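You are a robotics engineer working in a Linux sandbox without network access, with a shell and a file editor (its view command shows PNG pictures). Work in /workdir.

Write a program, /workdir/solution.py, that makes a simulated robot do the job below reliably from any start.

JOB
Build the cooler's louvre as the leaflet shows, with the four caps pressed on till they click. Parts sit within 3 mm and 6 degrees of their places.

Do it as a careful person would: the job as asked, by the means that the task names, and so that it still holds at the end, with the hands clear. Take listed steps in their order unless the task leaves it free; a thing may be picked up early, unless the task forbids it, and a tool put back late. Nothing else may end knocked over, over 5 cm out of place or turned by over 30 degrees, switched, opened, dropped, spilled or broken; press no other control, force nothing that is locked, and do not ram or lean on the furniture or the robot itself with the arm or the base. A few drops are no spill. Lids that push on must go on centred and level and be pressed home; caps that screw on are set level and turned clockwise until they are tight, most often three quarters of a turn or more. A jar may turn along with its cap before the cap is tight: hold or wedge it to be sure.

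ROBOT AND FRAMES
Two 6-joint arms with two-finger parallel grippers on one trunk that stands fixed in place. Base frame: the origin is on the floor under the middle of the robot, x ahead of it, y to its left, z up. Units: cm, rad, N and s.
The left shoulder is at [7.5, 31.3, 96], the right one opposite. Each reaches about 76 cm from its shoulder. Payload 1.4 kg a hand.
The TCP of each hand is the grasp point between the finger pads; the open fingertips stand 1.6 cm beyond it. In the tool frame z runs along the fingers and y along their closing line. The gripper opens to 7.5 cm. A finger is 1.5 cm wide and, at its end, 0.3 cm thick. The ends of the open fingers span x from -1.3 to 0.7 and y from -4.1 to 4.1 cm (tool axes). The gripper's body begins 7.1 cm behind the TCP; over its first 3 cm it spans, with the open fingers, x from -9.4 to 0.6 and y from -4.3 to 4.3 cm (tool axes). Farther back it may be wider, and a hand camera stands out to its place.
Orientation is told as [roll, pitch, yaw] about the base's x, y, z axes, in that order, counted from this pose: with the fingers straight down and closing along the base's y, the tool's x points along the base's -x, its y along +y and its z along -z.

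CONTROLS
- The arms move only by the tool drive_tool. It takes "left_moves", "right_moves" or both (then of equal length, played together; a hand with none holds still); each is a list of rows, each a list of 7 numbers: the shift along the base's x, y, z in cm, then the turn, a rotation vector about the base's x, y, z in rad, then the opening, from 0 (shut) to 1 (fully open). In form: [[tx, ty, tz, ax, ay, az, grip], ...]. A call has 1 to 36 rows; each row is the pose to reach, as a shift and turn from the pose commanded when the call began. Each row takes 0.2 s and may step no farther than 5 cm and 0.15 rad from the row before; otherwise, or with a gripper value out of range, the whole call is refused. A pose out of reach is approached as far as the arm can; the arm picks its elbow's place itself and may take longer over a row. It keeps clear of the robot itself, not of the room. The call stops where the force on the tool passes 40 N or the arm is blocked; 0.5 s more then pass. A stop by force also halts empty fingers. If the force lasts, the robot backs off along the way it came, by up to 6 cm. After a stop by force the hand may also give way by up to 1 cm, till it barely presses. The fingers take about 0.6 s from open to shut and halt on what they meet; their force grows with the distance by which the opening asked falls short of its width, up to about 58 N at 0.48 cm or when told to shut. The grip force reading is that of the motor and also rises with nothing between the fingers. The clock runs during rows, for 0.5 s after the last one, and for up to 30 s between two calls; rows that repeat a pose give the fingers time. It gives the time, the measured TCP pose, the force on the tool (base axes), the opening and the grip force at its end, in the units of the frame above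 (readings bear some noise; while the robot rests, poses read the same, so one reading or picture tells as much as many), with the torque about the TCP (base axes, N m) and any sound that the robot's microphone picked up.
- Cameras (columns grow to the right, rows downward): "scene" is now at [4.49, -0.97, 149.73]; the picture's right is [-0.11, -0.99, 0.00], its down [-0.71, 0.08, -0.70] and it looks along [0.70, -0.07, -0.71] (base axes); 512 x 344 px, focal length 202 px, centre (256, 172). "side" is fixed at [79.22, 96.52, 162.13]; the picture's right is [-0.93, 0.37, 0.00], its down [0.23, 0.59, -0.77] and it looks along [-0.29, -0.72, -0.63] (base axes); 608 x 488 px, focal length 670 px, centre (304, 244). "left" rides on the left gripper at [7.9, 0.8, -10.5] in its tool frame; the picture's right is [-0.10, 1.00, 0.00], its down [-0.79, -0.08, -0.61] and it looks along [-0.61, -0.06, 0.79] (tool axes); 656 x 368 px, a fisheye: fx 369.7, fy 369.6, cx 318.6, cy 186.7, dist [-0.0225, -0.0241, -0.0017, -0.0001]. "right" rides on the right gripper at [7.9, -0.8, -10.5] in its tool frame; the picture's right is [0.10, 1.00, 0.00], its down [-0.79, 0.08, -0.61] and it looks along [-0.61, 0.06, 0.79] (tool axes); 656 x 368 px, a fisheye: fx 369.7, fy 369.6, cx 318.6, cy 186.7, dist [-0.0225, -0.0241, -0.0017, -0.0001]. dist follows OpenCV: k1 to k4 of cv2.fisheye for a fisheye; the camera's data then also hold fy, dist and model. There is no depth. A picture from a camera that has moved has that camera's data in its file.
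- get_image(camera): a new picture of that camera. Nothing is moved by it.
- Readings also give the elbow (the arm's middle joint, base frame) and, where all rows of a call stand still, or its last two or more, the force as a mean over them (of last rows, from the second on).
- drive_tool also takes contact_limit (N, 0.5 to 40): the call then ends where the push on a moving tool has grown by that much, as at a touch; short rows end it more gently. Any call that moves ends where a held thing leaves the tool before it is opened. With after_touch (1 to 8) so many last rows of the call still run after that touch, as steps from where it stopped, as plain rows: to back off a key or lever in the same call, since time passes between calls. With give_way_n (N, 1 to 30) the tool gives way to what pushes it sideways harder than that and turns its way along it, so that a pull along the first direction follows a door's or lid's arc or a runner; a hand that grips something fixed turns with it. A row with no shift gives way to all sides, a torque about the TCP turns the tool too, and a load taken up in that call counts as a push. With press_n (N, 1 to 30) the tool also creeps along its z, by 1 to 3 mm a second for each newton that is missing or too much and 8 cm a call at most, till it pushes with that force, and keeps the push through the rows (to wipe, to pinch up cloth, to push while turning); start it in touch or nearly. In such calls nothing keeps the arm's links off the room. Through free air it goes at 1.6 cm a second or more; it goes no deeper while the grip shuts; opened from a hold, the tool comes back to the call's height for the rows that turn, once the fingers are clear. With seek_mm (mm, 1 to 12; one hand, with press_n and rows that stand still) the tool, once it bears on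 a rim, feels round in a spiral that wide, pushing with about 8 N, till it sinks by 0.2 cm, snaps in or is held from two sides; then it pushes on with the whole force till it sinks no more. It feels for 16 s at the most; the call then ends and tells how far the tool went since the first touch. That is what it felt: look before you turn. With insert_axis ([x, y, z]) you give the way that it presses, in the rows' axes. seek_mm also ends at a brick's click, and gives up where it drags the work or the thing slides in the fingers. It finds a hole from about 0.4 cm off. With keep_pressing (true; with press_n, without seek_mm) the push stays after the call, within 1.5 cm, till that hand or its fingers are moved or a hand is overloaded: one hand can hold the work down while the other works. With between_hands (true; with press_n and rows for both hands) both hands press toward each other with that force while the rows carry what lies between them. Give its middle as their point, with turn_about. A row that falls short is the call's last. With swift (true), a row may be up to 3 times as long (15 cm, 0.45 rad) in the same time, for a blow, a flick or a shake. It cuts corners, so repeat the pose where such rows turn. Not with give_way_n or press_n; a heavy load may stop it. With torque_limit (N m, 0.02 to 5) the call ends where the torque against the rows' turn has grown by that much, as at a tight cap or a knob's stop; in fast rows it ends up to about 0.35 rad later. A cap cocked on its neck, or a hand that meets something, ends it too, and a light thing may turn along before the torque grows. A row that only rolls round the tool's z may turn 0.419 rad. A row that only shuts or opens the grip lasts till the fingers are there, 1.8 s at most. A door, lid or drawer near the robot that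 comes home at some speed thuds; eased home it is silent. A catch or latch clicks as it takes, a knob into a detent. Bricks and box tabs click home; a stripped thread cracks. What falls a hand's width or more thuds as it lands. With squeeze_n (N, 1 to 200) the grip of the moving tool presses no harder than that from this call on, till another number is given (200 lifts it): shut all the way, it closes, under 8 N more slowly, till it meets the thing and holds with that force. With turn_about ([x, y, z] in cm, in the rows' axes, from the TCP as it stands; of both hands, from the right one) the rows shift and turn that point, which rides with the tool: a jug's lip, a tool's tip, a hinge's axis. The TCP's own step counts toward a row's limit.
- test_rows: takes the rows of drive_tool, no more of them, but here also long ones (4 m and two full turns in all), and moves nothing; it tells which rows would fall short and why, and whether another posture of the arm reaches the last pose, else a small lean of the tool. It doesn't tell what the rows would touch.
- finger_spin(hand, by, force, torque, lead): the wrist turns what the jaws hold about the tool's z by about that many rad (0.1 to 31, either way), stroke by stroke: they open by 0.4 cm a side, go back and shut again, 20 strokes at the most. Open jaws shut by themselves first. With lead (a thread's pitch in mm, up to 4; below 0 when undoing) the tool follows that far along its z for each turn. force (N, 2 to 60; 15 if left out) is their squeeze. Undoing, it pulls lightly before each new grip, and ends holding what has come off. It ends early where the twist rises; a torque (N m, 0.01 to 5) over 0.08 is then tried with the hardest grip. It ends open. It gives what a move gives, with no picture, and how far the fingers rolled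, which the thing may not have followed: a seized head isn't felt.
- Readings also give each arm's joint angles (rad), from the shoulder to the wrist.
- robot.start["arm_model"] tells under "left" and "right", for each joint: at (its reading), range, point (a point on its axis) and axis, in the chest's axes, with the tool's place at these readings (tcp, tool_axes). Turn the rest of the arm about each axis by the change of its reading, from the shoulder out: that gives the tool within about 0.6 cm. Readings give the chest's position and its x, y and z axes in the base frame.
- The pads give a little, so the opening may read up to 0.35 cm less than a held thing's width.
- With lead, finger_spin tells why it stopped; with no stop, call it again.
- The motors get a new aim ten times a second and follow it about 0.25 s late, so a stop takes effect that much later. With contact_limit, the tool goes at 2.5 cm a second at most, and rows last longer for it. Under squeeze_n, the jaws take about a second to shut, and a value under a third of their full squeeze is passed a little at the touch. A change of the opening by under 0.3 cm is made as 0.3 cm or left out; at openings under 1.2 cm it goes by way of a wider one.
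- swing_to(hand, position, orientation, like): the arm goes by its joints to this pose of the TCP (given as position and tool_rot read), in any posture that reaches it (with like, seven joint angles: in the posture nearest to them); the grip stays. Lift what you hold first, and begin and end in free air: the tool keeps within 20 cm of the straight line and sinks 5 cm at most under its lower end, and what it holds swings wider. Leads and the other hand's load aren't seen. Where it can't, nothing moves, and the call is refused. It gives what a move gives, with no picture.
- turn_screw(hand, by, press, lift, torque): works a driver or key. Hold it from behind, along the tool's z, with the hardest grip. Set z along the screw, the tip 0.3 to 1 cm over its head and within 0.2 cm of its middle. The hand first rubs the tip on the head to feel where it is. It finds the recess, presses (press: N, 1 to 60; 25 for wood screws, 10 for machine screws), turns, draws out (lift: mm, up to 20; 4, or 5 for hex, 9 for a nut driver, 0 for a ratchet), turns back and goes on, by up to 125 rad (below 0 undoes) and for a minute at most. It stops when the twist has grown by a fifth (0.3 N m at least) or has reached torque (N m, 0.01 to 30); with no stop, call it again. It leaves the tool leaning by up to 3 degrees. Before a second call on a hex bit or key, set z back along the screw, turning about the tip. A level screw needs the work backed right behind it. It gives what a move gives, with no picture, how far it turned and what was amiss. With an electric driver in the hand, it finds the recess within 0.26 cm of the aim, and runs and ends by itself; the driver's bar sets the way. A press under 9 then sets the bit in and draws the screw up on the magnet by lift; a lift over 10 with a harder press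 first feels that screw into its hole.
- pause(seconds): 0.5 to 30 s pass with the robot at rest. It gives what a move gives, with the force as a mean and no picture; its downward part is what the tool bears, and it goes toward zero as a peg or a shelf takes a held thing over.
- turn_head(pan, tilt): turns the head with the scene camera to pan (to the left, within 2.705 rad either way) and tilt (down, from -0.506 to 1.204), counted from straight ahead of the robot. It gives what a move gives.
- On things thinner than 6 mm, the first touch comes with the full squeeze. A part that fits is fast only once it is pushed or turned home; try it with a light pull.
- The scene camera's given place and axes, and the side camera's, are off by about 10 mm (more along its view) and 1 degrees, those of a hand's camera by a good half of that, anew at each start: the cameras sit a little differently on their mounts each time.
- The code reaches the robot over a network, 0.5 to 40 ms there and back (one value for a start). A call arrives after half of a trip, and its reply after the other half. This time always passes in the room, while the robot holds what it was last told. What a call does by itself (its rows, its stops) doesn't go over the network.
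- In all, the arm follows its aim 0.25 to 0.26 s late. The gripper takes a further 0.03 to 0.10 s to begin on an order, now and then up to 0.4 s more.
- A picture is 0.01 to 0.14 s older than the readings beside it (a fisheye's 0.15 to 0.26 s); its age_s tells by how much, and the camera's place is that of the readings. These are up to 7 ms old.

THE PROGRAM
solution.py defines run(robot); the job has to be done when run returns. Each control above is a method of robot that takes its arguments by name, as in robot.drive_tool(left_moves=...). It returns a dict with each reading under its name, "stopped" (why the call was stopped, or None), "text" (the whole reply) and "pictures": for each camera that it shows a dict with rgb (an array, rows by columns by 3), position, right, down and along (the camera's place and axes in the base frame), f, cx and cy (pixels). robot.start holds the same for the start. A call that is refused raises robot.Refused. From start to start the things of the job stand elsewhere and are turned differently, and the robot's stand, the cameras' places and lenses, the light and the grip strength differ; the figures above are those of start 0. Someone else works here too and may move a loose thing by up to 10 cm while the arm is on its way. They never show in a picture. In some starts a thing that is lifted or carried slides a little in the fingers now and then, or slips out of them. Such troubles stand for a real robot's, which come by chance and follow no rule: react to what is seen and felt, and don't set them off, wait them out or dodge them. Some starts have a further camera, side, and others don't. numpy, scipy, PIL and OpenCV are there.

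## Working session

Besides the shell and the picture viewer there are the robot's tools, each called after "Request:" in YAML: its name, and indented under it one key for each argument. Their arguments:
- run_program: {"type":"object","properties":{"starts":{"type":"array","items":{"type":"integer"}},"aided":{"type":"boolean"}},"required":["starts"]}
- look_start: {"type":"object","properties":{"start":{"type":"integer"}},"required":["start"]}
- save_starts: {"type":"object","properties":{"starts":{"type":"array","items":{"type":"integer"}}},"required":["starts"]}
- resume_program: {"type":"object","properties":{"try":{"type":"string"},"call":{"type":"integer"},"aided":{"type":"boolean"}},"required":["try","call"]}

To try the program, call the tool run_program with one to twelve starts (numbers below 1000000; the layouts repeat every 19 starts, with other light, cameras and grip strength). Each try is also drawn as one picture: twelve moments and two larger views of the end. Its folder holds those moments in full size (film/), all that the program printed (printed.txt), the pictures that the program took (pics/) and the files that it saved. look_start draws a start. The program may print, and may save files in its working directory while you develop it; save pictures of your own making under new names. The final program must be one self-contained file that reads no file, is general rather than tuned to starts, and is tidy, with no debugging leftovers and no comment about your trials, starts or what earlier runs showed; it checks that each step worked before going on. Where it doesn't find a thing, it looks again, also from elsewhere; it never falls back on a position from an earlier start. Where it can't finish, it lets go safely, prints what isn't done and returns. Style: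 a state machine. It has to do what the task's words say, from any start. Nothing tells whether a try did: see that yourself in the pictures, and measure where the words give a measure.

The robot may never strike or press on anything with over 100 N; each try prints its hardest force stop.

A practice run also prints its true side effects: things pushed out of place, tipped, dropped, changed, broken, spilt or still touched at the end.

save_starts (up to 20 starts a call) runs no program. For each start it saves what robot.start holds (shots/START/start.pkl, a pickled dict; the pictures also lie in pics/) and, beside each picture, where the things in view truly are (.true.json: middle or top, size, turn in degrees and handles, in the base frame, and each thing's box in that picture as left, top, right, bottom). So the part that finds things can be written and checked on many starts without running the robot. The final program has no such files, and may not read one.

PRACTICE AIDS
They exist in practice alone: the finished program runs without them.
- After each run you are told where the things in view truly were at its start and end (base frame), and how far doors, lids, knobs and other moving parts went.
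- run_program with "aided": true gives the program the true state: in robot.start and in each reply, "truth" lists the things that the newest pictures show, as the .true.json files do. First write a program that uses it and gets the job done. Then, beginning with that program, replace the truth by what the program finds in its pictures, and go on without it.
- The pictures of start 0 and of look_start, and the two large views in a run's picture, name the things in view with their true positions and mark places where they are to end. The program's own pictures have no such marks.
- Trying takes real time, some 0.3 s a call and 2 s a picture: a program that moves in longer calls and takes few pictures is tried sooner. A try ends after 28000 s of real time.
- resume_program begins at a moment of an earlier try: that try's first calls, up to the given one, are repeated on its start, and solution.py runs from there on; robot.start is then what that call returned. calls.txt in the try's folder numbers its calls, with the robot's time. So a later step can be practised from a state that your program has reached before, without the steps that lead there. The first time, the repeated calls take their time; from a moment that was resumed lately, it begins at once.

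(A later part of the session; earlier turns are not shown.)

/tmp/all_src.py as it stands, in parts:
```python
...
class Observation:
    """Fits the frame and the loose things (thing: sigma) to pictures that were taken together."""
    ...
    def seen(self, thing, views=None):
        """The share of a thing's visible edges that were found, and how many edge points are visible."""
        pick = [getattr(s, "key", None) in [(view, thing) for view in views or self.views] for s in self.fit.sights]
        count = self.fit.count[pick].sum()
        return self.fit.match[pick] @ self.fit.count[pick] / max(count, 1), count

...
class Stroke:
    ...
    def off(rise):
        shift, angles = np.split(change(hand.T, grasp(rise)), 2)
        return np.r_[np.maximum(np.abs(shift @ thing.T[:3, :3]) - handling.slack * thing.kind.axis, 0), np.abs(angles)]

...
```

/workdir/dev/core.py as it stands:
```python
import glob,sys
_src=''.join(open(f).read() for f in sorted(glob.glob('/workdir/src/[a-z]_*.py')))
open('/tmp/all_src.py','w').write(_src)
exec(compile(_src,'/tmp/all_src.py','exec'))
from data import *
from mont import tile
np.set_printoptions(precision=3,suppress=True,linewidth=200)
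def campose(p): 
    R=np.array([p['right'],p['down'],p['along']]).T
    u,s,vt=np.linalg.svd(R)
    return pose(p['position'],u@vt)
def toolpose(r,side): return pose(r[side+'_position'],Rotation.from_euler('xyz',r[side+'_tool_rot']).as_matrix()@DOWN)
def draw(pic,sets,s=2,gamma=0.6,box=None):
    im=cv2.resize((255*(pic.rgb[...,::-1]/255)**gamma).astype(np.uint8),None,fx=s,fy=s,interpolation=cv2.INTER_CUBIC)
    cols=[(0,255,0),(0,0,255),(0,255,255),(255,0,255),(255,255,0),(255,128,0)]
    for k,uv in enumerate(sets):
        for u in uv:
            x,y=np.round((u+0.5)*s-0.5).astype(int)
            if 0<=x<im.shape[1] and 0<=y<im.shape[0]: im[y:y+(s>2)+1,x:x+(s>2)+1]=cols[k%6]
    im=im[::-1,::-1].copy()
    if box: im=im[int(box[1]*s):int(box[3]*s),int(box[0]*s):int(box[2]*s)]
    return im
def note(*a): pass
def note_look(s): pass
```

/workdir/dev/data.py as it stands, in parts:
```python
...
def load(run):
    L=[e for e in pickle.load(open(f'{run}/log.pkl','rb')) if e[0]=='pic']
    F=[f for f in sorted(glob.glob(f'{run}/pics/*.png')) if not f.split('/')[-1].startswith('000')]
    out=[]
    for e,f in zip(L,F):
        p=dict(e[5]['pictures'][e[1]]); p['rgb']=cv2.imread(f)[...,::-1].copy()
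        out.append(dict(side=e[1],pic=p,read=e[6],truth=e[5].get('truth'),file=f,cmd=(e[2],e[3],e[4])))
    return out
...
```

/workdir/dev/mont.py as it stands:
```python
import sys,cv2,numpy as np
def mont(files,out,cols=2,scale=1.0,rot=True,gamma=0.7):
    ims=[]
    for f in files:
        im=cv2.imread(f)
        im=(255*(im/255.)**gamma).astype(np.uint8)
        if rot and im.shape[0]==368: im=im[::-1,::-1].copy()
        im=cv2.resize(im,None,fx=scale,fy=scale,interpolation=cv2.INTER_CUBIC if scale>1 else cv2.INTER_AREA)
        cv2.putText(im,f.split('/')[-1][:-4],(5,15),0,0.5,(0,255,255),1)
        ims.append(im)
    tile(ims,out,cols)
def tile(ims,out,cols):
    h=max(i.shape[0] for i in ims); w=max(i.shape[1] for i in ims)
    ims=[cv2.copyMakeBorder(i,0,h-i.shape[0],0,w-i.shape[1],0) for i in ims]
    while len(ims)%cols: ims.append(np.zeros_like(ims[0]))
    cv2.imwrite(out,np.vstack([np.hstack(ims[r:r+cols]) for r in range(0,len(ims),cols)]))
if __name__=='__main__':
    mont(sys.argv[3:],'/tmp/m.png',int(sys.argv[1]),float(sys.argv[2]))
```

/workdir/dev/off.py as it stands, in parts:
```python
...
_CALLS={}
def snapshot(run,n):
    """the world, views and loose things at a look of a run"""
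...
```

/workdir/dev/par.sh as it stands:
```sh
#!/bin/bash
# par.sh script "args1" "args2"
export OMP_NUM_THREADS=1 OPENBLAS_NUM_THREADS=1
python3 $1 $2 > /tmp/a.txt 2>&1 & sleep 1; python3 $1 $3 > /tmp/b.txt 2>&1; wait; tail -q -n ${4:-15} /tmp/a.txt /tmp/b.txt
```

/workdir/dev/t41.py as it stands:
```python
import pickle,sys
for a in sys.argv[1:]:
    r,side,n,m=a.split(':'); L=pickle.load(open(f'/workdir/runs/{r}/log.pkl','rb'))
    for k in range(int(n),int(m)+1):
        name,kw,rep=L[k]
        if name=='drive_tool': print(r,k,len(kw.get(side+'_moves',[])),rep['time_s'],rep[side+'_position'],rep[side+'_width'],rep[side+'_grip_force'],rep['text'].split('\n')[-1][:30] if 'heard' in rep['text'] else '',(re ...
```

```bash
cd /workdir/dev; cat t44.py; cat sub.py; cat dry2.py; cat off.py; cat brief.py; ls ../runs | tail -40; nproc
```

```text
from core import *
import glob
for d in sorted(sum((glob.glob(f'/workdir/runs/{a}*') for a in sys.argv[1:]),[])):
    S=pickle.load(open(d+'/snaps.pkl','rb')); out=[]; seq=[]
    for n in sorted(S):
        g=[(t[3],S[n]['hands'][t[2]=='right']['width']) for t in S[n]['things'] if t[0]=='keeper strip' and t[2]]
        if g and g[0][1]>1.45: seq.append(g[0][0])
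        elif seq:
            f=lambda G: f"{1.6-apply(G,np.array([np.clip(inv(G)[0,3]+1.6*inv(G)[0,2],-13,13),0,.5]))[2]:.2f}/{np.degrees(np.arctan2(abs(G[1,2]),abs(G[1,1]))):.0f}"
            out.append(f(seq[0])+'>'+f(seq[-1])); seq=[]
    if out: print(d[-4:],*out)
def sub(f,a,b,n=1):
    f='/workdir/'+f; s=open(f).read(); assert s.count(a)>=1,(f,a); open(f,'w').write(s.replace(a,b) if n==0 else s.replace(a,b,n))
def cut(f,a,b,new):
    """replaces from a up to (not including) b"""
    f='/workdir/'+f; s=open(f).read(); i=s.index(a); j=s.index(b,i+1) if b else len(s); open(f,'w').write(s[:i]+new+s[j:])
from dry import *
for a in sys.argv[1:]:
    W=surveyed(a) if 'start' in a else layout(a); t0=time.time(); J=job(W); J.strokes=0; out=[]
    for t in W.things: t.misses=0
    import core
    def sw(world,move,s): s.cap.T=shifted(s.cap.T,s.length*s.lane[:3,0]); out.append(f'~{s.cost:.1f}/{s.length}')
    core.sweep=sw
    for k in range(30):
        if J.choose()!=J.take: break
        m=J.move; out.append(f"{m.thing.kind.name[0]}{m.hand.side[0].upper()}{m.cost:.1f}"+(f"/{m.grip.lean}" if m.grip.lean else '')+('' if m.place.seat else f"({m.thing.T[0,3]:.0f},{m.thing.T[1,3]:.0f})>"))
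        if m.sweeps:
            m.thing.hand=m.hand; m.thing.grip=inv(m.grip.T)
            while J.sweep()==J.sweep: pass
            m.thing.hand=None
        m.thing.T=m.place.T; m.thing.place=m.place
    print(a,len(W.all(CAP)),*out,'LEFT',len(J.empty_seats()),round(time.time()-t0),flush=True)
"""offline stand-ins"""
from core import *
class FakeRobot:
    def __init__(s,start): s.start=start
def survey_world(s):
    st=pickle.load(open(f'/workdir/shots/{s}/start.pkl','rb')); W=World(FakeRobot(st)); H=dict(zip(('left','right'),W.hands)); views=[]
    for d in load(survey(s)):
        h=H[d['side']]; h.take(d['read']); views.append(View(h,d['pic']))
    for h in W.hands: h.take(st)
    return W,views
def show(obs,s=1.5,**k):
    ims=[]
    for v in obs.views:
        ims.append(draw(v.picture,[x.pixels(x.outline(obs.fit.sights,1500)[0]) for x in obs.fit.sights if x.used and x.picture is v.picture],s=s,**k))
    return ims
def run_world(run,upto=None):
    L=calls(run); W=World(FakeRobot(L[0][2])); H=dict(zip(('left','right'),W.hands)); views=[]
    for name,kw,r in L[1:upto]:
        if name=='drive_tool':
            for side,h in H.items():
                if side+'_moves' in kw: h.take(r)
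        if name=='get_image': views.append(View(H[kw['camera']],r['pictures'][kw['camera']]))
    for h in W.hands: h.take(L[0][2])
    return W,views
def ready(s):
    import os
    f=f'/tmp/r{s}.pkl'
    if os.path.exists(f): return pickle.load(open(f,'rb'))
    if s>18: W,V=run_world(f'../runs/009_start{s}'); V=V[:4]+V[8:12]
    else: W,V=survey_world(s)
    for h in W.hands: h.calibrate([h.first_view]+[v for v in V if v.hand is h][:2])
    for h in W.hands:
        vs=[v for v in V if v.hand is h]
        for v in vs: v.tool=h.pose_at(v.joints)
        find_frame(W,vs)
    anchor(W,V); anchor(W,V)
    tr=truth(s%19); t=tr['louvre frame'][0]; G=level([*t['centre'][:2],t['foot_top_z'][0]],t['yaw']*DEG)
    if G[:3,0]@W.frame.T[:3,0]<0: G=G@HALF_TURN
    G=G@inv(W.frame.T)
    for v in V: v.picture._responses={}; v.picture._likeness={}
    for h in W.hands: h.first_view=None; h.robot=None; h.reply=None
    W.frame.kind=None; pickle.dump((W,V,G,tr),open(f,'wb'))
    return W,V,G,tr
def get(s):
    W,V,G,tr=ready(s); W.frame.kind=FRAME; return W,V,G,tr
_CALLS={}
def snapshot(run,n):
    """the world, views and loose things at a look of a run"""
    run=f'/workdir/runs/{run}'
    if run not in _CALLS: _CALLS[run]=calls(run),pickle.load(open(run+'/snaps.pkl','rb'))
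    L,S=_CALLS[run]; s=S[n]; W=World(FakeRobot(L[0][2])); H=dict(zip(('left','right'),W.hands)); W.hands[0].model.x=s['model'].copy()
    for h,d in zip(W.hands,s['hands']): h.__dict__.update(d)
    K={k.name:k for k in (FRAME,VANE,LINK_BAR,STRIP,CAP,STAND,REST)}; T=[]
    for name,P,side,grip,known,seated in s['things']:
        t=Thing(K[name],P,Place(K[name],P,True) if seated else None); t.hand=H.get(side); t.grip=grip; T.append(t)
        if t.hand: t.hand.load=t
        if known: W.things.append(t)
    W.frame=W.all(FRAME)[0]
    V=[View(H[side],L[n-len(s['views'])+1+k][2]['pictures'][side]) for k,side in enumerate(s['views'])]
    return W,V,{T[i]:sg for i,sg in s['loose']}
def looks(run): return sorted(pickle.load(open(f'/workdir/runs/{run}/snaps.pkl','rb')))
"""one line per run: per move  kind hand tries"""
import sys,re,glob
for d in sorted(sum((glob.glob(f'/workdir/runs/{a}*') for a in sys.argv[1:]),[])):
    try: N=open(d+'/notes.txt').read().split('\n')
    except Exception: print(d[-12:],'no notes'); continue
    out=''; last=''
    for l in N:
        m=re.match(r'\[(\d+)\] +(.*)',l)
        if not m: continue
        n,t=m.groups()
        if t.startswith('MOVE'):
            w=t.split(); lean=w[w.index('lean')+1]
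            out+=' '+w[1][0]+('R' if ' right ' in t else 'L')+('' if lean=='0' else lean)+('' if t.endswith('True') else '>')
        elif t.startswith('HELD UP'): out+='^'
        elif t.startswith('IN '): out+='.'
        elif t.startswith('press'): last=t.split()[1]
        elif t.startswith('NO CLICK'): out+='?'
        elif t.startswith('STATE release') and last: out+=last; last=''
        elif t.startswith('TROUBLE'): out+=f'!{n}'
        elif t.startswith('NOT SHOWN'): out+=f'~{n}'
        elif t.startswith('STOP'): out+='S' if not out.endswith('SSS') else ''
        elif t.startswith('route short'): out+='r'
    print(d.split('/')[-1],'L%d'%(int(d.split('start')[1])%19),out,'|',n)
021_start82
021_start83
021_start86
021_start87
021_start89
022_start100
022_start101
022_start102
022_start95
022_start96
022_start97
022_start99
023_start105
023_start106
023_start108
023_start112
023_start113
023_start119
023_start121
023_start98
024_start103
024_start104
024_start114
024_start115
024_start124
024_start131
024_start138
025_start107
025_start109
025_start110
025_start111
025_start116
025_start117
025_start140
025_start89
026_start140
026_start89
sol_015.py
sol_016.py
sol_018.py
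2
```

```bash
cd /workdir; grep -h "MOVE keeper" runs/02[2-5]*/notes.txt | awk '{print $5,$6,"lean",$8,"tilt",$10, $NF}' | sort -k4,4n -k6,6n | uniq -c | awk '{print $5,$7,$8}' | sort | uniq -c
```

```text
      1 -35 -0.00 False
     12 -35 -0.00 True
      3 -35 -24.18 False
      5 -35 16.27 True
      6 -35 24.18 True
      5 -35 8.18 True
      8 0 -0.00 False
      1 0 -0.00 True
      3 0 -10.00 False
      1 0 -20.00 False
      2 0 -30.00 False
      1 0 -30.00 True
      4 0 20.00 True
      6 0 30.00 True
      1 35 -0.00 False
      6 35 -0.00 True
      1 35 -8.18 True
      1 35 16.27 True
      2 35 8.18 True
```

```bash
cd /workdir/dev; python3 brief.py 025; grep -n -A75 "MOVE keeper" ../runs/025_start140/notes.txt | grep -v " look" | cut -c1-170 | tail -75; python3 t44.py 022 023 024 025
```

```text
025_start107 L12  kR>. vL. vL. vL. vL. vL. vL. vL. vL. lR. kR-35. kR. cL.10 cR!399 cR.20 cR.15 cR!488 cR.20 | 541
025_start109 L14  vL. vL. vL. vL^. vL. vL. vL. vL^. lL. kR-35. kR. cL.20 cR.20 cR.20 cR.20 | 478
025_start110 L15  vL. vL. vL. vL. vL. vL. vL. vL. lR. kR-35. kR. cL^20 cR.5 cR^.30 cR.25 | 469
025_start111 L16  vL. vR. vL. vL. vL!125 vL. vL!202 vL. vL. | 419
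025_start116 L2  cR>. vL. vR. cR>. vL. vL. vL. vL. vL. vL. vL. lR. kR-35. kR-35. cL.25 cL.20 cR^.15 cR.25 | 545
025_start117 L3  vL. vR. vL. vR. vL. vR. vL. vR. vL. vR. vL. vL. vL. lR. kR-35. kR-35^. cR.10 cR.15 cR.20 cR.20 | 663
025_start140 L7  kR>. vL. vR. vL. vL. vL. vL. vL. vL^ vL. lR. kR35S!438 kR35!490 kR35!511 kR35. | 696
025_start89 L13  kR>. cL>. vL.. vLS!166 vL. vL... vL^. vL. vL. vL.!406 vL. | 534
76-[151] line vane [-0.04  0.03  0.09  0.   -0.   -0.  ] [ 0.1  0.5 -0.2]
77-[152] lower 1.84 [ 0.   -0.01  1.81 -0.   -0.   -0.  ] [0.1 0.1 1.1]
78-[153] lower 0.89 [-0.06 -0.05  0.9  -0.    0.   -0.  ] [0.3 0.  0.3]
79-[154] lower 0.00 [ 0.05 -0.03  0.06  0.   -0.   -0.  ] [-2.9  1.5  0. ]
--
321:[431] MOVE keeper strip right 4.72 lean 35 tilt -0.00 [ 45.82 -36.28] [62.49 -3.55] True
322-[431] STATE take
324-[433] take right keeper strip [ 0.82  0.26 -2.7  -0.01  0.   -0.  ]
325-[434] home 1 [0.02 0.04 0.08]
327-[435] take right keeper strip [ 0.04 -0.18 -0.15  0.01 -0.01 -0.  ]
328-[436] down [ 0.25  0.04 -0.21  0.   -0.01 -0.01] [-3.2 -2.3  4.2]
329-[437] shut 1.61 26.50 [-0.19  0.1  -0.28  0.01  0.01 -0.  ]
330-[438] STOP right stopped in row 5 (right hand): the held thing left the tool; the commanded pose is now the measured one time_s: 871.3
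331-left_position: [46.34, 13.45, 94.08]
332-left_tool_rot: [0.04, -0.672, -1.037]
333-left_wrist_force: [-0.4, -0.4, 0.5]
334-left_torque: [0.02, 0.0, 
335-[438] TROUBLE the keeper strip slipped out of the fingers
336-[438] STATE back_off
337-[439] STATE choose
338-[439] STATE search
339-[457] found [8, 1, 1, 4] [ 65.09 -36.11]q0.97/247 c0.98 [ 68.16 -39.88]q0.96/239 c0.95 [ 56.72 -52.14]q0.89/234 c0.77 [ 64.16 -22.2 ]q0.85/269 c1.00
340-[470] found [8, 1, 1, 4] [ 65.09 -36.11]q0.97/247 c0.98 [ 68.16 -39.88]q0.96/239 c0.95 [ 56.72 -52.14]q0.89/234 c0.77 [ 64.16 -22.2 ]q0.85/269 c1.00
341-[488] found [8, 2, 1, 4] [ 65.09 -36.11]q0.97/247 c0.98 [ 68.16 -39.88]q0.96/239 c0.95 [ 56.72 -52.14]q0.89/234 c0.77 [ 64.16 -22.2 ]q0.85/269 c1.00
342-[488] STATE choose
343:[488] MOVE keeper strip right 4.73 lean 35 tilt -0.00 [ 46.7  -35.61] [62.49 -3.55] True
344-[488] STATE take
346-[490] TROUBLE the keeper strip is not where it was
347-[490] STATE back_off
348-[491] STATE choose
349-[491] STATE search
350-[509] found [8, 2, 1, 4] [ 65.09 -36.11]q0.97/247 c0.98 [ 68.16 -39.88]q0.96/239 c0.95 [ 56.72 -52.14]q0.89/234 c0.77 [ 64.16 -22.2 ]q0.85/269 c1.00
351-[509] STATE choose
352:[509] MOVE keeper strip right 4.72 lean 35 tilt -0.00 [ 46.72 -35.65] [62.49 -3.55] True
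353-[509] STATE take
355-[511] TROUBLE the keeper strip is not where it was
356-[511] STATE back_off
357-[512] STATE choose
358-[512] STATE search
359-[530] found [8, 1, 1, 4] [ 65.09 -36.11]q0.97/247 c0.98 [ 68.16 -39.88]q0.96/239 c0.95 [ 56.72 -52.14]q0.89/234 c0.77 [ 64.16 -22.2 ]q0.85/269 c1.00
360-[543] found [8, 1, 1, 4] [ 65.09 -36.11]q0.97/247 c0.98 [ 68.16 -39.88]q0.96/239 c0.95 [ 56.72 -52.14]q0.89/234 c0.77 [ 64.16 -22.2 ]q0.85/269 c1.00
361-[561] found [8, 1, 1, 4] [ 65.09 -36.11]q0.97/247 c0.98 [ 68.16 -39.88]q0.96/239 c0.95 [ 56.72 -52.14]q0.89/234 c0.77 [ 64.16 -22.2 ]q0.85/269 c1.00
362-[561] STATE choose
363:[561] MOVE keeper strip right 5.15 lean 35 tilt -0.00 [ 51.   -34.85] [62.49 -3.55] True
364-[561] STATE take
366-[563] take right keeper strip [ 1.    0.49 -2.75 -0.   -0.01 -0.  ]
367-[564] home 1 [0.01 0.04 0.03]
369-[565] take right keeper strip [ 0.04 -0.04 -0.03  0.   -0.01 -0.  ]
370-[566] down [-0.05  0.08 -0.15  0.   -0.   -0.01] [-2.1 -0.6  3.1]
371-[567] shut 1.61 27.30 [-0.2   0.08 -0.16  0.    0.    0.  ]
372-[568] STATE carry
374-[572] STATE set_in
375-[580] home 8 [0.05 0.04 0.15]
377-[582] line keeper strip [-0.04 -0.08 -0.08 -0.01 -0.    0.  ] [-2.1 -1.1 -0.6]
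378-[588] home 6 [0.04 0.04 0.12]
380-[590] line keeper strip [ 0.    0.03  0.09 -0.    0.01  0.  ] [-0.2 -0.3  0.2]
381-[591] lower 0.54 [ 0.03  0.    0.52  0.    0.   -0.  ] [-0.2  0.4  0. ]
382-[592] lower 0.00 [ 0.04 -0.02 -0.03  0.    0.   -0.  ] [ 0.  -0.4 -0.2]
384-[594] IN [ 0.03 -0.01  1.04  0.   -0.   -0.  ] [ 0.  -0.4 -0.2]
385-[594] STATE release
387-[598] LEFT keeper strip [-0.01 -0.01  0.01  0.02 -0.01 -0.  ]
388-[598] STATE choose
389-[598] STATE search
390-[616] found [8, 1, 1, 4] [ 65.09 -36.11]q0.97/247 c0.98 [ 68.16 -39.88]q0.96/239 c0.95 [ 56.72 -52.14]q0.89/234 c0.77 [ 64.16 -22.2 ]q0.85/269 c1.00
391-[629] found [8, 1, 1, 4] [ 65.09 -36.11]q0.97/247 c0.98 [ 68.16 -39.88]q0.96/239 c0.95 [ 56.72 -52.14]q0.89/234 c0.77 [ 64.16 -22.2 ]q0.85/269 c1.00
392-[647] found [8, 1, 1, 4] [ 65.09 -36.11]q0.97/247 c0.98 [ 68.16 -39.88]q0.96/239 c0.95 [ 56.72 -52.14]q0.89/234 c0.77 [ 64.16 -22.2 ]q0.85/269 c1.00
393-[647] STATE choose
394-[647] STATE search
395-[665] found [8, 1, 1, 4] [ 65.09 -36.11]q0.97/247 c0.98 [ 68.16 -39.88]q0.96/239 c0.95 [ 56.72 -52.14]q0.89/234 c0.77 [ 64.16 -22.2 ]q0.85/269 c1.00
396-[678] found [8, 1, 1, 4] [ 65.09 -36.11]q0.97/247 c0.98 [ 68.16 -39.88]q0.96/239 c0.95 [ 56.72 -52.14]q0.89/234 c0.77 [ 64.16 -22.2 ]q0.85/269 c1.00
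397-[696] found [8, 1, 1, 4] [ 65.09 -36.11]q0.97/247 c0.98 [ 68.16 -39.88]q0.96/239 c0.95 [ 56.72 -52.14]q0.89/234 c0.77 [ 64.16 -22.2 ]q0.85/269 c1.00
398-[696] STATE choose
399-[696] STATE finish
400-[696] STATE report
401-[696] cpu 262.53
t101 0.47/35>0.15/36
t102 0.61/35>0.53/35
rt95 0.62/35>0.61/34 0.32/35>0.35/33 0.42/35>0.51/34
rt96 0.15/35>0.16/34 0.52/35>0.63/34
rt97 0.50/35>0.58/35 0.49/36>0.53/35
rt99 0.25/35>0.31/33
t105 0.15/35>0.16/32 0.44/36>0.18/38
t106 0.38/35>0.37/34
t108 0.21/35>0.35/33
t112 0.23/35>0.34/33
t113 0.57/35>0.60/35
t119 0.24/35>0.09/35 0.38/35>0.37/36
t121 0.49/35>0.42/36
rt98 0.58/35>0.67/35 0.40/36>0.23/36
t103 0.28/35>0.07/33 0.45/36>0.32/38
t104 0.15/35>0.11/35
t114 0.37/36>0.06/37 0.28/36>0.20/35 0.50/35>0.59/35
t115 0.23/35>0.25/34 0.44/35>0.27/37
t124 0.20/35>0.08/37 0.39/35>0.41/36 0.49/35>0.60/35
t131 0.15/36>0.05/40 0.09/35>0.12/34 0.55/35>0.54/35
t138 0.35/35>0.32/34 0.49/35>0.46/34
t107 0.44/35>0.47/34
t109 0.43/35>0.45/33
t110 0.25/35>0.34/33
t116 0.48/35>0.56/34 0.46/35>0.31/37
t117 0.44/35>0.52/34 0.43/35>0.32/36
t140 0.52/35>0.35/37
```

```bash
cd /workdir/dev; sed -n 321,330p ../runs/025_start140/notes.txt | cut -c1-200; python3 t41.py 025_start140:right:434:440; grep -c . ../runs/026_start140/notes.txt; cat ../runs/026_start140/printed.txt | head -20; cat ../runs/026_start89/printed.txt | head; cat slips.py
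```

```text
[431] MOVE keeper strip right 4.72 lean 35 tilt -0.00 [ 45.82 -36.28] [62.49 -3.55] True
[431] STATE take
[433]   look r:F0.00/0 L0.00/0 t0.90/386 c1.00 x [-0.01  0.17 -0.11 -0.02 -0.13 -0.01]
[433] take right keeper strip [ 0.82  0.26 -2.7  -0.01  0.   -0.  ]
[434] home 1 [0.02 0.04 0.08]
[435]   look r:F0.00/0 L0.00/0 t0.96/509 c1.00 x [ 0.06  0.03 -0.06  0.1   0.01 -0.01]
[435] take right keeper strip [ 0.04 -0.18 -0.15  0.01 -0.01 -0.  ]
[436] down [ 0.25  0.04 -0.21  0.   -0.01 -0.01] [-3.2 -2.3  4.2]
[437] shut 1.61 26.50 [-0.19  0.1  -0.28  0.01  0.01 -0.  ]
[438] STOP right stopped in row 5 (right hand): the held thing left the tool; the commanded pose is now the measured one time_s: 871.3
025_start140 434 14 866.0 [48.37, -36.53, 79.19] 3.11 0.0  
025_start140 436 6 867.9 [49.05, -36.46, 77.26] 3.11 0.0  
025_start140 437 2 869.6 [49.5, -36.5, 77.34] 1.61 26.5  
025_start140 438 7 871.3 [49.3, -36.45, 80.0] 0.0 40.2  stopped in row 5 (right h
025_start140 439 6 873.0 [49.11, -36.33, 83.49] 0.0 39.5  
025_start140 440 0 877.6 [49.11, -36.33, 83.49] 0.0 40.1  
223
lvlvvvvvvvvl  the link bar slipped out of the fingers 27 [ 43.57 -38.09]
vvccvvvvkv  the vane is not where it was put 294 [54.95 42.64]
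import random as _rnd
def _run(robot):
    J=Job(robot); J.survey(); W=J.world; R=_rnd.Random(_os.urandom(8)); n=0
    for k in range(14):
        kind=R.choice([VANE]*5+[LINK_BAR,STRIP,CAP]); things=W.all(kind)
        if not things: continue
        t=R.choice(things); m=cheapest(Planner(W,[]).direct(t,s) for s in J.seats if s.kind is kind)
        if not m or m.cost>6: continue
        J.move=m; place=t.place; note('MOVE',kind.name,m.hand.side,m.cost,'lean',m.grip.lean,t.T[:2,3]); print(kind.name[0],end='')
        try:
            take(W,m); travel(W,m.hand,shifted(m.hand.T,3*EZ+12*unit((m.place.T-t.T)[:3,3]*[1,1,0])))
            m.place=m.origin; J.carry(); J.set_in(); J.release(); t.place=place
        except Lost as e:
            print(' ',e,len(_LOG)-1,m.origin and m.origin.T[:2,3]); W.forget(t); n+=1
            t.T=m.origin.T if m.origin else t.T; W.things.append(t); m.hand.slide(shifted(m.hand.T,4*EZ),.8)
            for h in eyes_on(W,m.hand,t): h.view()
            W.things.remove(t)
            if n>1: return
        except Trouble as e:
            print(' ',e); return
```

View /workdir/runs/025_start140/look0435.jpg

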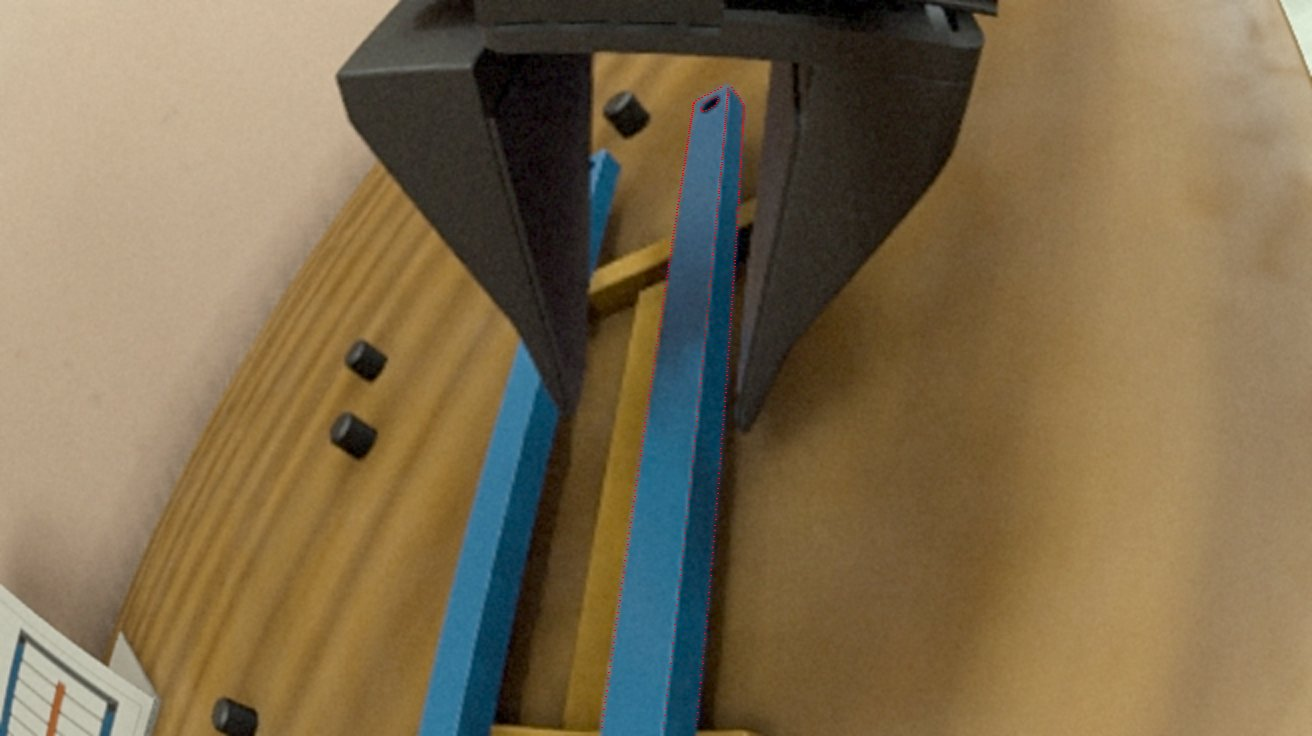

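```bash
cd /workdir/dev; cat t43.py; python3 t43.py 022 023 024 025 | cut -c1-170
```

```text
import sys,re,glob
for d in sorted(sum((glob.glob(f'/workdir/runs/{a}*') for a in sys.argv[1:]),[])):
    try: N=open(d+'/notes.txt').read().split('\n')
    except Exception: continue
    out=[];on=False
    for l in N:
        w=l.replace('[',' ').replace(']',' ').split()
        if len(w)<2: continue
        if w[1]=='MOVE':
            on='lean 35' in l or 'lean -35' in l
            if on: out.append('| '+w[w.index('lean')+1]+'/'+w[w.index('tilt')+1][:-3])
        if on and w[1]=='down': out.append(f'd{float(w[4]):.2f} F{float(w[10]):.0f}')
        if on and w[1]=='shut': out.append(f'w{w[2]} z{float(w[6]):.2f}')
    print(d[-8:],*out)
start100
start101 | 35/-0 d-0.22 F3 w1.62 z-0.29
start102 | 35/-0 d-0.16 F5 w1.62 z0.01
_start95 | 35/-0 d-0.09 F3 w1.62 z0.06 | -35/16 d-0.04 F2 w1.62 z0.01 | -35/-0 d-0.20 F0 w1.62 z-0.15
_start96 | -35/24 d-0.07 F2 w1.64 z-0.05 | -35/-0 d-0.16 F2 w1.61 z-0.01
_start97 | -35/8 d-0.16 F4 w1.62 z0.06 | -35/-0 d-0.12 F1 w1.62 z-0.06
_start99 | -35/16 d-0.13 F3 w1.62 z-0.06
start105 | -35/-24 d-0.12 F0 w1.63 z0.04 | -35/8 d-0.23 F1 w1.60 z-0.21
start106 | 35/-8 d-0.25 F2 w1.61 z-0.11
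start108 | -35/24 d-0.05 F2 w1.62 z0.08
start112 | -35/24 d-0.05 F2 w1.62 z0.02
start113 | -35/-0 d-0.15 F2 w1.63 z0.03
start119 | 35/8 d-0.21 F1 w1.62 z-0.25 | 35/8 d-0.15 F2 w1.62 z-0.18
start121 | 35/-0 d-0.23 F4 w1.62 z-0.11
_start98 | -35/-0 d-0.22 F5 w1.62 z-0.01 | -35/-0 d-0.23 F1 w1.62 z-0.41
start103 | -35/16 d-0.04 F1 w1.59 z-0.23 | -35/-0 d-0.08 F0 w1.61 z-0.23
start104 | -35/24 d-0.03 F4 w1.61 z-0.10
start114 | -35/-0 d-0.15 F4 w1.62 z-0.43 | -35/16 d-0.07 F4 w1.62 z-0.15 | -35/-0 d-0.15 F4 w1.62 z-0.06
start115 | -35/24 d-0.04 F0 w1.61 z0.07 | -35/-0 d-0.10 F1 w1.61 z-0.20
start124 | -35/-24 d-0.13 F0 w1.62 z0.05 | -35/8 d-0.12 F1 w1.62 z-0.03 | -35/-0 d-0.30 F0 w1.62 z-0.16
start131 | -35/-24 d-0.16 F0 w1.63 z-0.08 | -35/24 d-0.02 F1 w1.62 z-0.10 | -35/-0 d-0.12 F1 w1.62 z-0.04
start138 | 35/8 d-0.19 F2 w1.62 z-0.12 | 35/16 d-0.07 F1 w1.62 z0.11
start107 | -35/8 d-0.12 F8 w1.62 z-0.01
start109 | -35/8 d-0.13 F3 w1.62 z-0.06
start110 | -35/16 d-0.09 F3 w1.62 z-0.14
start111
start116 | -35/8 d-0.11 F4 w1.62 z0.08 | -35/-0 d-0.07 F3 w1.62 z-0.21
start117 | -35/-0 d-0.13 F5 w1.61 z-0.05 | -35/-0 d-0.14 F1 w1.61 z-0.20
start140 | 35/-0 d-0.21 F4 w1.61 z-0.28 | 35/-0 | 35/-0 | 35/-0 d-0.15 F3 w1.61 z-0.16
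_start89
```

```bash
cd /workdir; ls shots/0 shots/0/pics; python3 - <<'E'
import json,glob
for f in glob.glob('/workdir/shots/0/pics/*side.true.json')+glob.glob('/workdir/shots/0/*side.true.json'):
    d=json.load(open(f))
    for t in (d if isinstance(d,list) else d.get('things',d)): print(str(t)[:200])
E
```

```text
shots/0:
pics
start.pkl

shots/0/pics:
000_left.json
000_left.png
000_left.true.json
000_right.json
000_right.png
000_right.true.json
000_scene.json
000_scene.png
000_scene.true.json
000_side.json
000_side.png
000_side.true.json
{'name': 'vane', 'centre': [46.5, 36.9, 76.0], 'size': [0.5, 16.2, 3.4], 'yaw': -62.0, 'tilt': 0, 'foot_top_z': [74.3, 77.7], 'box': [318, 356, 381, 423]}
{'name': 'vane', 'centre': [47.8, 34.4, 76.0], 'size': [0.5, 16.2, 3.4], 'yaw': -62.0, 'tilt': 0, 'foot_top_z': [74.3, 77.7], 'box': [304, 348, 368, 414]}
{'name': 'vane', 'centre': [49.1, 31.9, 76.0], 'size': [0.5, 16.2, 3.4], 'yaw': -62.0, 'tilt': 0, 'foot_top_z': [74.3, 77.7], 'box': [290, 340, 354, 404]}
{'name': 'vane', 'centre': [50.4, 29.5, 76.0], 'size': [0.5, 16.2, 3.4], 'yaw': -62.0, 'tilt': 0, 'foot_top_z': [74.3, 77.7], 'box': [277, 332, 341, 395]}
{'name': 'vane', 'centre': [51.7, 27.0, 76.0], 'size': [0.5, 16.2, 3.4], 'yaw': -62.0, 'tilt': 0, 'foot_top_z': [74.3, 77.7], 'box': [264, 324, 329, 386]}
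{'name': 'vane', 'centre': [53.0, 24.5, 76.0], 'size': [0.5, 16.2, 3.4], 'yaw': -62.0, 'tilt': 0, 'foot_top_z': [74.3, 77.7], 'box': [251, 317, 316, 378]}
{'name': 'vane', 'centre': [54.3, 22.0, 76.0], 'size': [0.5, 16.2, 3.4], 'yaw': -62.0, 'tilt': 0, 'foot_top_z': [74.3, 77.7], 'box': [239, 310, 304, 370]}
{'name': 'vane', 'centre': [55.6, 19.6, 76.0], 'size': [0.5, 16.2, 3.4], 'yaw': -62.0, 'tilt': 0, 'foot_top_z': [74.3, 77.7], 'box': [227, 303, 292, 361]}
{'name': 'link bar', 'centre': [40.4, -37.5, 75.8], 'size': [21.6, 1.2, 4.2], 'yaw': 104.0, 'tilt': 0, 'foot_top_z': [73.7, 77.9], 'box': [218, 137, 270, 183]}
{'name': 'keeper strip', 'centre': [53.1, -31.7, 75.4], 'size': [26.0, 1.4, 1.0], 'yaw': -98.0, 'tilt': 0, 'foot_top_z': [74.9, 75.9], 'box': [189, 150, 209, 214]}
{'name': 'keeper strip', 'centre': [58.5, -32.5, 75.4], 'size': [26.0, 1.4, 1.0], 'yaw': -98.0, 'tilt': 0, 'foot_top_z': [74.9, 75.9], 'box': [167, 152, 184, 219]}
{'name': 'press cap', 'centre': [71.9, -31.8, 74.5], 'size': [1.6, 1.6, 1.6], 'yaw': -5.0, 'tilt': 0, 'foot_top_z': [73.7, 75.3], 'box': [113, 197, 121, 206]}
{'name': 'press cap', 'centre': [44.6, -13.8, 74.5], 'size': [1.6, 1.6, 1.6], 'yaw': -159.0, 'tilt': 0, 'foot_top_z': [73.7, 75.3], 'box': [255, 214, 263, 224]}
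{'name': 'press cap', 'centre': [67.7, -20.5, 74.5], 'size': [1.6, 1.6, 1.6], 'yaw': 95.0, 'tilt': 0, 'foot_top_z': [73.7, 75.3], 'box': [142, 220, 151, 231]}
{'name': 'press cap', 'centre': [64.1, -18.9, 74.5], 'size': [1.6, 1.6, 1.6], 'yaw': 177.0, 'tilt': 0, 'foot_top_z': [73.7, 75.3], 'box': [161, 221, 167, 228]}
{'name': 'strip rest', 'centre': [55.8, -32.1, 74.3], 'size': [15.0, 9.0, 1.2], 'yaw': -98.0, 'tilt': 0, 'foot_top_z': [73.7, 74.9], 'box': [165, 164, 211, 209]}
```

```bash
cd /workdir/dev; cat core.py dry.py; grep -l jobs.pkl *.py; grep -n "STATE search\|TROUBLE" ../runs/025_start{89,111}/notes.txt | cut -c1-150
```

```text
import glob,sys
_src=''.join(open(f).read() for f in sorted(glob.glob('/workdir/src/[a-z]_*.py')))
open('/tmp/all_src.py','w').write(_src)
exec(compile(_src,'/tmp/all_src.py','exec'))
from data import *
from mont import tile
np.set_printoptions(precision=3,suppress=True,linewidth=200)
def campose(p): 
    R=np.array([p['right'],p['down'],p['along']]).T
    u,s,vt=np.linalg.svd(R)
    return pose(p['position'],u@vt)
def toolpose(r,side): return pose(r[side+'_position'],Rotation.from_euler('xyz',r[side+'_tool_rot']).as_matrix()@DOWN)
def draw(pic,sets,s=2,gamma=0.6,box=None):
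    im=cv2.resize((255*(pic.rgb[...,::-1]/255)**gamma).astype(np.uint8),None,fx=s,fy=s,interpolation=cv2.INTER_CUBIC)
    cols=[(0,255,0),(0,0,255),(0,255,255),(255,0,255),(255,255,0),(255,128,0)]
    for k,uv in enumerate(sets):
        for u in uv:
            x,y=np.round((u+0.5)*s-0.5).astype(int)
            if 0<=x<im.shape[1] and 0<=y<im.shape[0]: im[y:y+(s>2)+1,x:x+(s>2)+1]=cols[k%6]
    im=im[::-1,::-1].copy()
    if box: im=im[int(box[1]*s):int(box[3]*s),int(box[0]*s):int(box[2]*s)]
    return im
def note(*a): pass
def note_look(s): pass
"""the world after a run's survey, by replay (cached in /workdir/keep)"""
from off import *
import os,time
KINDS=(FRAME,VANE,LINK_BAR,STRIP,CAP,STAND,REST,LOUVRE)
class P(pickle.Pickler):
    def persistent_id(s,o): return o.name if isinstance(o,Kind) else None
class U(pickle.Unpickler):
    def persistent_load(s,n): return {k.name:k for k in KINDS}[n]
class Replay:
    class Refused(Exception): pass
    def __init__(s,run): s.L=calls(f'/workdir/runs/{run}'); s.start=s.L[0][2]; s.n=0
    def call(s,**kw): s.n+=1; return s.L[s.n][2]
    drive_tool=get_image=call
def surveyed(run):
    J=Job(Replay(run)); J.survey(); W=J.world
    for h in W.hands: h.robot=h.reply=None; h.first_view.picture._responses={}; h.first_view.picture._likeness={}
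    with open(f"/workdir/keep/L{int(run.split('start')[1])%19}.pkl",'wb') as f: P(f).dump(W)
    return W
def layout(k): return U(open(f'/workdir/keep/L{k}.pkl','rb')).load()
def job(W):
    J=Job.__new__(Job); J.world=W; J.shunned=[]; J.seats=seats(W); J.move=None; J.troubles=J.strokes=J.searches=0; return J
def job_at(run,n=10**9,name='choose'):
    import io,core
    kept,jobs=pickle.load(open(f'/workdir/runs/{run}/jobs.pkl','rb')); K={k.name:k for k in KINDS}
    class V(pickle.Unpickler):
        def persistent_load(s,p):
            if p[0]=='kind': return K[p[1]]
            if p[0]=='grip': return HANDLING[K[p[1]]].grips[p[2]]
            if p[0]=='class': return getattr(core,p[1])
            if p[0]=='bench': b=Bench.__new__(Bench); b.__dict__.update(kept[p[1]]); return b
    J=V(io.BytesIO(jobs[max(k for k in jobs if k[1]==name and k[0]<=n)])).load()
    for h,g in zip(J.world.hands,layout(0).hands): h.first_view=g.first_view
    return J
def old_job(run,n):
    W,V,_=snapshot(run,n); R=Job(Replay(run)); R.survey(); W.bench=R.world.bench; J=job(W); J.seats=R.seats
    for t in W.things:
        if t.seated: t.place=min((s for s in J.seats if s.kind is t.kind),key=lambda s:np.linalg.norm((s.T-t.T)[:3,3]))
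    return J
if __name__=='__main__':
  for a in sys.argv[1:]:
    W=surveyed(a) if 'start' in a else layout(a); t0=time.time(); J=job(W); out=[]
    for k in range(30):
        if J.choose()!=J.take: break
        m=J.move; out.append(f"{m.thing.kind.name[0]}{m.hand.side[0].upper()}{m.cost:.1f}"+(f"/{m.grip.lean}" if m.grip.lean else '')+('' if m.place.seat else f"({m.thing.T[0,3]:.0f},{m.thing.T[1,3]:.0f})>"))
        m.thing.T=m.place.T; m.thing.place=m.place
    print(a,len(W.all(CAP)),*out,'LEFT',len(J.empty_seats()),round(time.time()-t0),flush=True)
dry.py
rec.py
../runs/025_start89/notes.txt:123:[166] TROUBLE the vane slipped out of the fingers
../runs/025_start89/notes.txt:126:[167] STATE search
../runs/025_start89/notes.txt:305:[406] TROUBLE the vane does not sit in its seat
../runs/025_start89/notes.txt:335:[436] STATE search
../runs/025_start89/notes.txt:340:[485] STATE search
../runs/025_start111/notes.txt:104:[125] TROUBLE the vane is not where it was
../runs/025_start111/notes.txt:107:[126] STATE search
../runs/025_start111/notes.txt:139:[202] TROUBLE the vane is not where it was
../runs/025_start111/notes.txt:142:[203] STATE search
../runs/025_start111/notes.txt:210:[321] STATE search
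../runs/025_start111/notes.txt:215:[370] STATE search
```

```bash
cd /workdir; python3 - <<'E'
import json,glob,collections
c=collections.Counter()
for f in glob.glob('/workdir/shots/*/pics/*.true.json'):
    for t in json.load(open(f)): c[t['name']]+=1
print(c)
E
sed -n 118,135p runs/025_start89/notes.txt | cut -c1-160;  sed -n 290,336p runs/025_start89/notes.txt | cut -c1-160
```

```text
[166] STOP left stopped in row 5 (left hand): the held thing left the tool; the commanded pose is now the measured one time_s: 347.1
left_position: [54.66, 27.23, 88.94]
left_tool_rot: [-0.007, -0.567, 0.108]
left_wrist_force: [-2.4, 0.7, 0.2]
left_torque: [-0.03, -0.0
[166] TROUBLE the vane slipped out of the fingers
[166] STATE back_off
[167] STATE choose
[167] STATE search
[185] found [7, 2, 1, 4] [38.67 -7.99]q0.93/262 c0.95 [ 44.11 -20.06]q0.93/244 c0.84 [38.32  0.25]q0.89/259 c0.96 [ 61.31 -42.06]q0.88/247 c0.74
[199] found [7, 2, 1, 4] [38.67 -7.99]q0.93/262 c0.95 [ 44.11 -20.06]q0.93/244 c0.84 [38.32  0.25]q0.89/259 c0.96 [ 61.31 -42.06]q0.88/247 c0.74
[217] found [7, 2, 1, 4] [38.67 -7.99]q0.93/262 c0.95 [ 44.11 -20.06]q0.93/244 c0.84 [38.32  0.25]q0.89/259 c0.96 [ 61.31 -42.06]q0.88/247 c0.74
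[217] STATE choose
[217] MOVE vane left 0.96 lean 0 tilt 35.00 [55.04 39.93] [55.1  -1.63] True
[217] STATE take
[219]   look l:F0.84/178 L0.00/0 t0.83/266 c0.81 x [ 0.08 -0.35  0.03  0.09 -0.18 -0.02]
[219] take left vane [-0.34  0.15 -2.75  0.    0.01 -0.  ]
[222] home 3 [0.05 0.   0.02]
[389] shut 0.26 30.10 [ 0.09  0.01  0.28  0.01 -0.   -0.01]
[390] STATE carry
[394]   look l:F0.76/700 L0.44/834 t0.79/128 r:F0.73/606 L0.81/705 t0.94/232 c0.92 x [ 0.02 -0.03 -0.02 -0.    0.04 -0.03  0.05  0.03  0.04]
[394] STATE set_in
[395] home 1 [0.01 0.05 0.01]
[397]   look l:F0.71/700 L0.42/756 t0.78/127 r:F0.65/542 L0.73/703 t0.93/231 c0.91 x [-0.02  0.01  0.03  0.03  0.08  0.03 -0.   -0.01 -0.01]
[397] line vane [-0.05  0.03 -0.04  0.   -0.    0.  ] [-0.5  0.5 -0.3]
[398] lower 1.71 [-0.11  0.03  1.73  0.    0.    0.  ] [-0.7 -0.5  0.3]
[399] lower 0.76 [-0.13 -0.01  0.71  0.    0.    0.  ] [-0.1  0.1  0.5]
[400] lower 0.00 [-0.    0.09  0.11  0.01 -0.01  0.  ] [ 0.8 -1.2  0.2]
[402]   look l:F0.68/700 L0.40/837 t0.93/70 r:F0.70/641 L0.72/704 t0.62/106 c0.67 x [-0.01  0.06 -0.02  0.02  0.03 -0.03  0.   -0.03  0.02]
[402] IN [-0.05  0.06  0.16  0.01 -0.01  0.  ] [ 0.8 -1.2  0.2]
[402] STATE release
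[406]   look l:F0.76/700 L0.45/838 t0.82/262 r:F0.75/700 L0.80/756 t0.38/96 c0.79 x [ 0.06 -0.04  0.04 -0.11 -0.14 -0.03  0.38 -1.61 -0.19]
[406] LEFT vane [ 0.38 -1.61 -0.19 -0.01 -0.12 -0.  ]
[406] TROUBLE the vane does not sit in its seat
[406] STATE back_off
[407] STATE choose
[407] MOVE vane left 1.69 lean 0 tilt 20.00 [52.79 11.89] [54.38 12.35] True
[407] STATE take
[409]   look l:F0.78/700 L0.49/840 t0.51/288 c0.90 x [-0.18  0.06 -0.21  0.01  0.42  0.04]
[409] take left vane [ 0.33 -0.27 -2.61  0.    0.   -0.  ]
[412] home 3 [0.   0.06 0.11]
[413]   look l:F0.78/700 L0.45/779 t0.57/278 c0.86 x [ 0.11 -0.02  0.17  0.    0.79 -0.04]
[413] take left vane [ 0.85  0.14  0.05 -0.    0.   -0.  ]
[415] home 2 [0.05 0.06 0.05]
[416]   look l:F0.74/700 L0.34/777 t0.61/287 c0.66 x [-0.03  0.02 -0.   -0.02  0.56  0.08]
[416] take left vane [ 0.56 -0.02  0.11 -0.   -0.   -0.  ]
[417] down [ 0.16 -0.18  0.24 -0.   -0.01 -0.  ] [0.1 0.3 0.4]
[418] shut 0.26 30.10 [-0.01 -0.02  0.23  0.01 -0.01  0.  ]
[419] STATE carry
[422]   look l:F0.75/700 L0.46/840 t0.87/127 r:F0.71/592 L0.69/757 t0.93/226 c0.91 x [-0.01 -0.05 -0.02  0.12  0.02  0.08  0.05 -0.11  0.08]
[422] STATE set_in
[425] home 3 [0.06 0.03 0.04]
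[427]   look l:F0.74/700 L0.45/792 t0.79/128 r:F0.65/536 L0.69/703 t0.92/227 c0.89 x [-0.03  0.01  0.01 -0.01  0.08  0.    0.   -0.01  0.  ]
[427] line vane [-0.03 -0.03  0.04  0.   -0.   -0.  ] [-1.1  0.3  0.1]
[428] lower 1.79 [ 0.06 -0.09  1.74 -0.01 -0.    0.  ] [ 1.  -0.3 -0.5]
[429] lower 0.84 [ 0.05  0.1   0.95 -0.   -0.    0.  ] [0.3 0.5 0.3]
[430] lower 0.00 [ 0.19  0.01  0.1  -0.   -0.    0.  ] [-1.9  0.7 -0.1]
[432]   look l:F0.74/700 L0.44/795 t0.91/82 r:F0.71/654 L0.75/703 t0.60/90 c0.65 x [-0.04  0.19  0.02 -0.02 -0.01 -0.02 -0.01 -0.06  0.07]
[432] IN [-0.01 -0.    0.16 -0.   -0.01  0.  ] [-1.9  0.7 -0.1]
[432] STATE release
[436]   look l:F0.77/700 L0.42/840 t0.92/294 r:F0.71/696 L0.77/703 t0.59/261 c0.93 x [ 0.05 -0.06 -0.   -0.02 -0.02 -0.01  0.34  0.03  0.  ]
[436] LEFT vane [ 0.34  0.03  0.    0.   -0.1  -0.  ]
[436] STATE choose
[436] STATE search
[454] found [7, 2, 1, 4] [38.67 -7.99]q0.93/262 c0.95 [ 44.11 -20.06]q0.93/244 c0.84 [38.32  0.25]q0.89/259 c0.96 [ 61.31 -42.06]q0.88/247 c0.74Traceback (most recent call last):
  File "<stdin>", line 4, in <module>
TypeError: string indices must be integers, not 'str'
```

```bash
cd /workdir; python3 - <<'E'
import json,glob,collections
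c=collections.Counter()
for f in glob.glob('/workdir/shots/*/pics/*.true.json'):
    d=json.load(open(f))
    for t in d['things']: c[t['name']]+=1
print(c, d.keys())
E
cd dev; cat > t45.py <<'E'
"""looks where the lengthwise refit came into play"""
from off import *
import glob,os
old=Observation._lengthwise
def lw(self,thing):
    s=old(self,thing); self.before=self.seen(thing),s.sum(); return s
Observation._lengthwise=lw
for d in sorted(sum((glob.glob(f'/workdir/runs/{a}*') for a in sys.argv[1:]),[])):
    run=os.path.basename(d); S=pickle.load(open(d+'/snaps.pkl','rb'))
    for n in sorted(S):
        s=S[n]
        if len(s['views'])<2 or len(s['loose'])!=1: continue
        sg=s['loose'][0][1]
        if abs(sg[0]-sg[1])<0.1: continue
        W,V,loose=snapshot(run,n); t=list(loose)[0]; sg=sg.copy(); sg[:2]=sg[:2].min()
        o=Observation(W,V,{t:sg})
        print(run,n,t.kind.name,bool(t.hand),'shift %.2f'%o.before[1],'%.2f/%d'%o.before[0],'%.2f/%d'%o.seen(t),flush=True)
    import off; off._CALLS.clear()
E
./par.sh t45.py "022 024" "023 025"
```

```text
Counter({'vane': 608, 'press cap': 272, 'keeper strip': 152, 'link bar': 76, 'strip rest': 60, 'vane stand': 36, 'louvre frame': 4}) dict_keys(['time_s', 'things'])
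022_start102 454 keeper strip True shift 0.68 0.89/894 0.94/904
022_start99 319 keeper strip True shift 0.40 0.91/898 0.94/898
024_start104 287 keeper strip True shift 1.08 0.90/801 0.95/840
023_start105 172 vane True shift -0.32 0.66/305 0.76/276
023_start105 249 vane True shift -0.80 0.76/304 0.78/312
023_start108 285 vane True shift -1.56 0.72/157 0.50/190
023_start108 289 vane True shift 1.04 0.58/362 0.81/335
023_start121 579 keeper strip True shift 0.64 0.86/902 0.90/901
025_start110 204 vane True shift -0.80 0.55/327 0.83/340
025_start89 406 vane False shift -1.60 0.74/559 0.70/358
```

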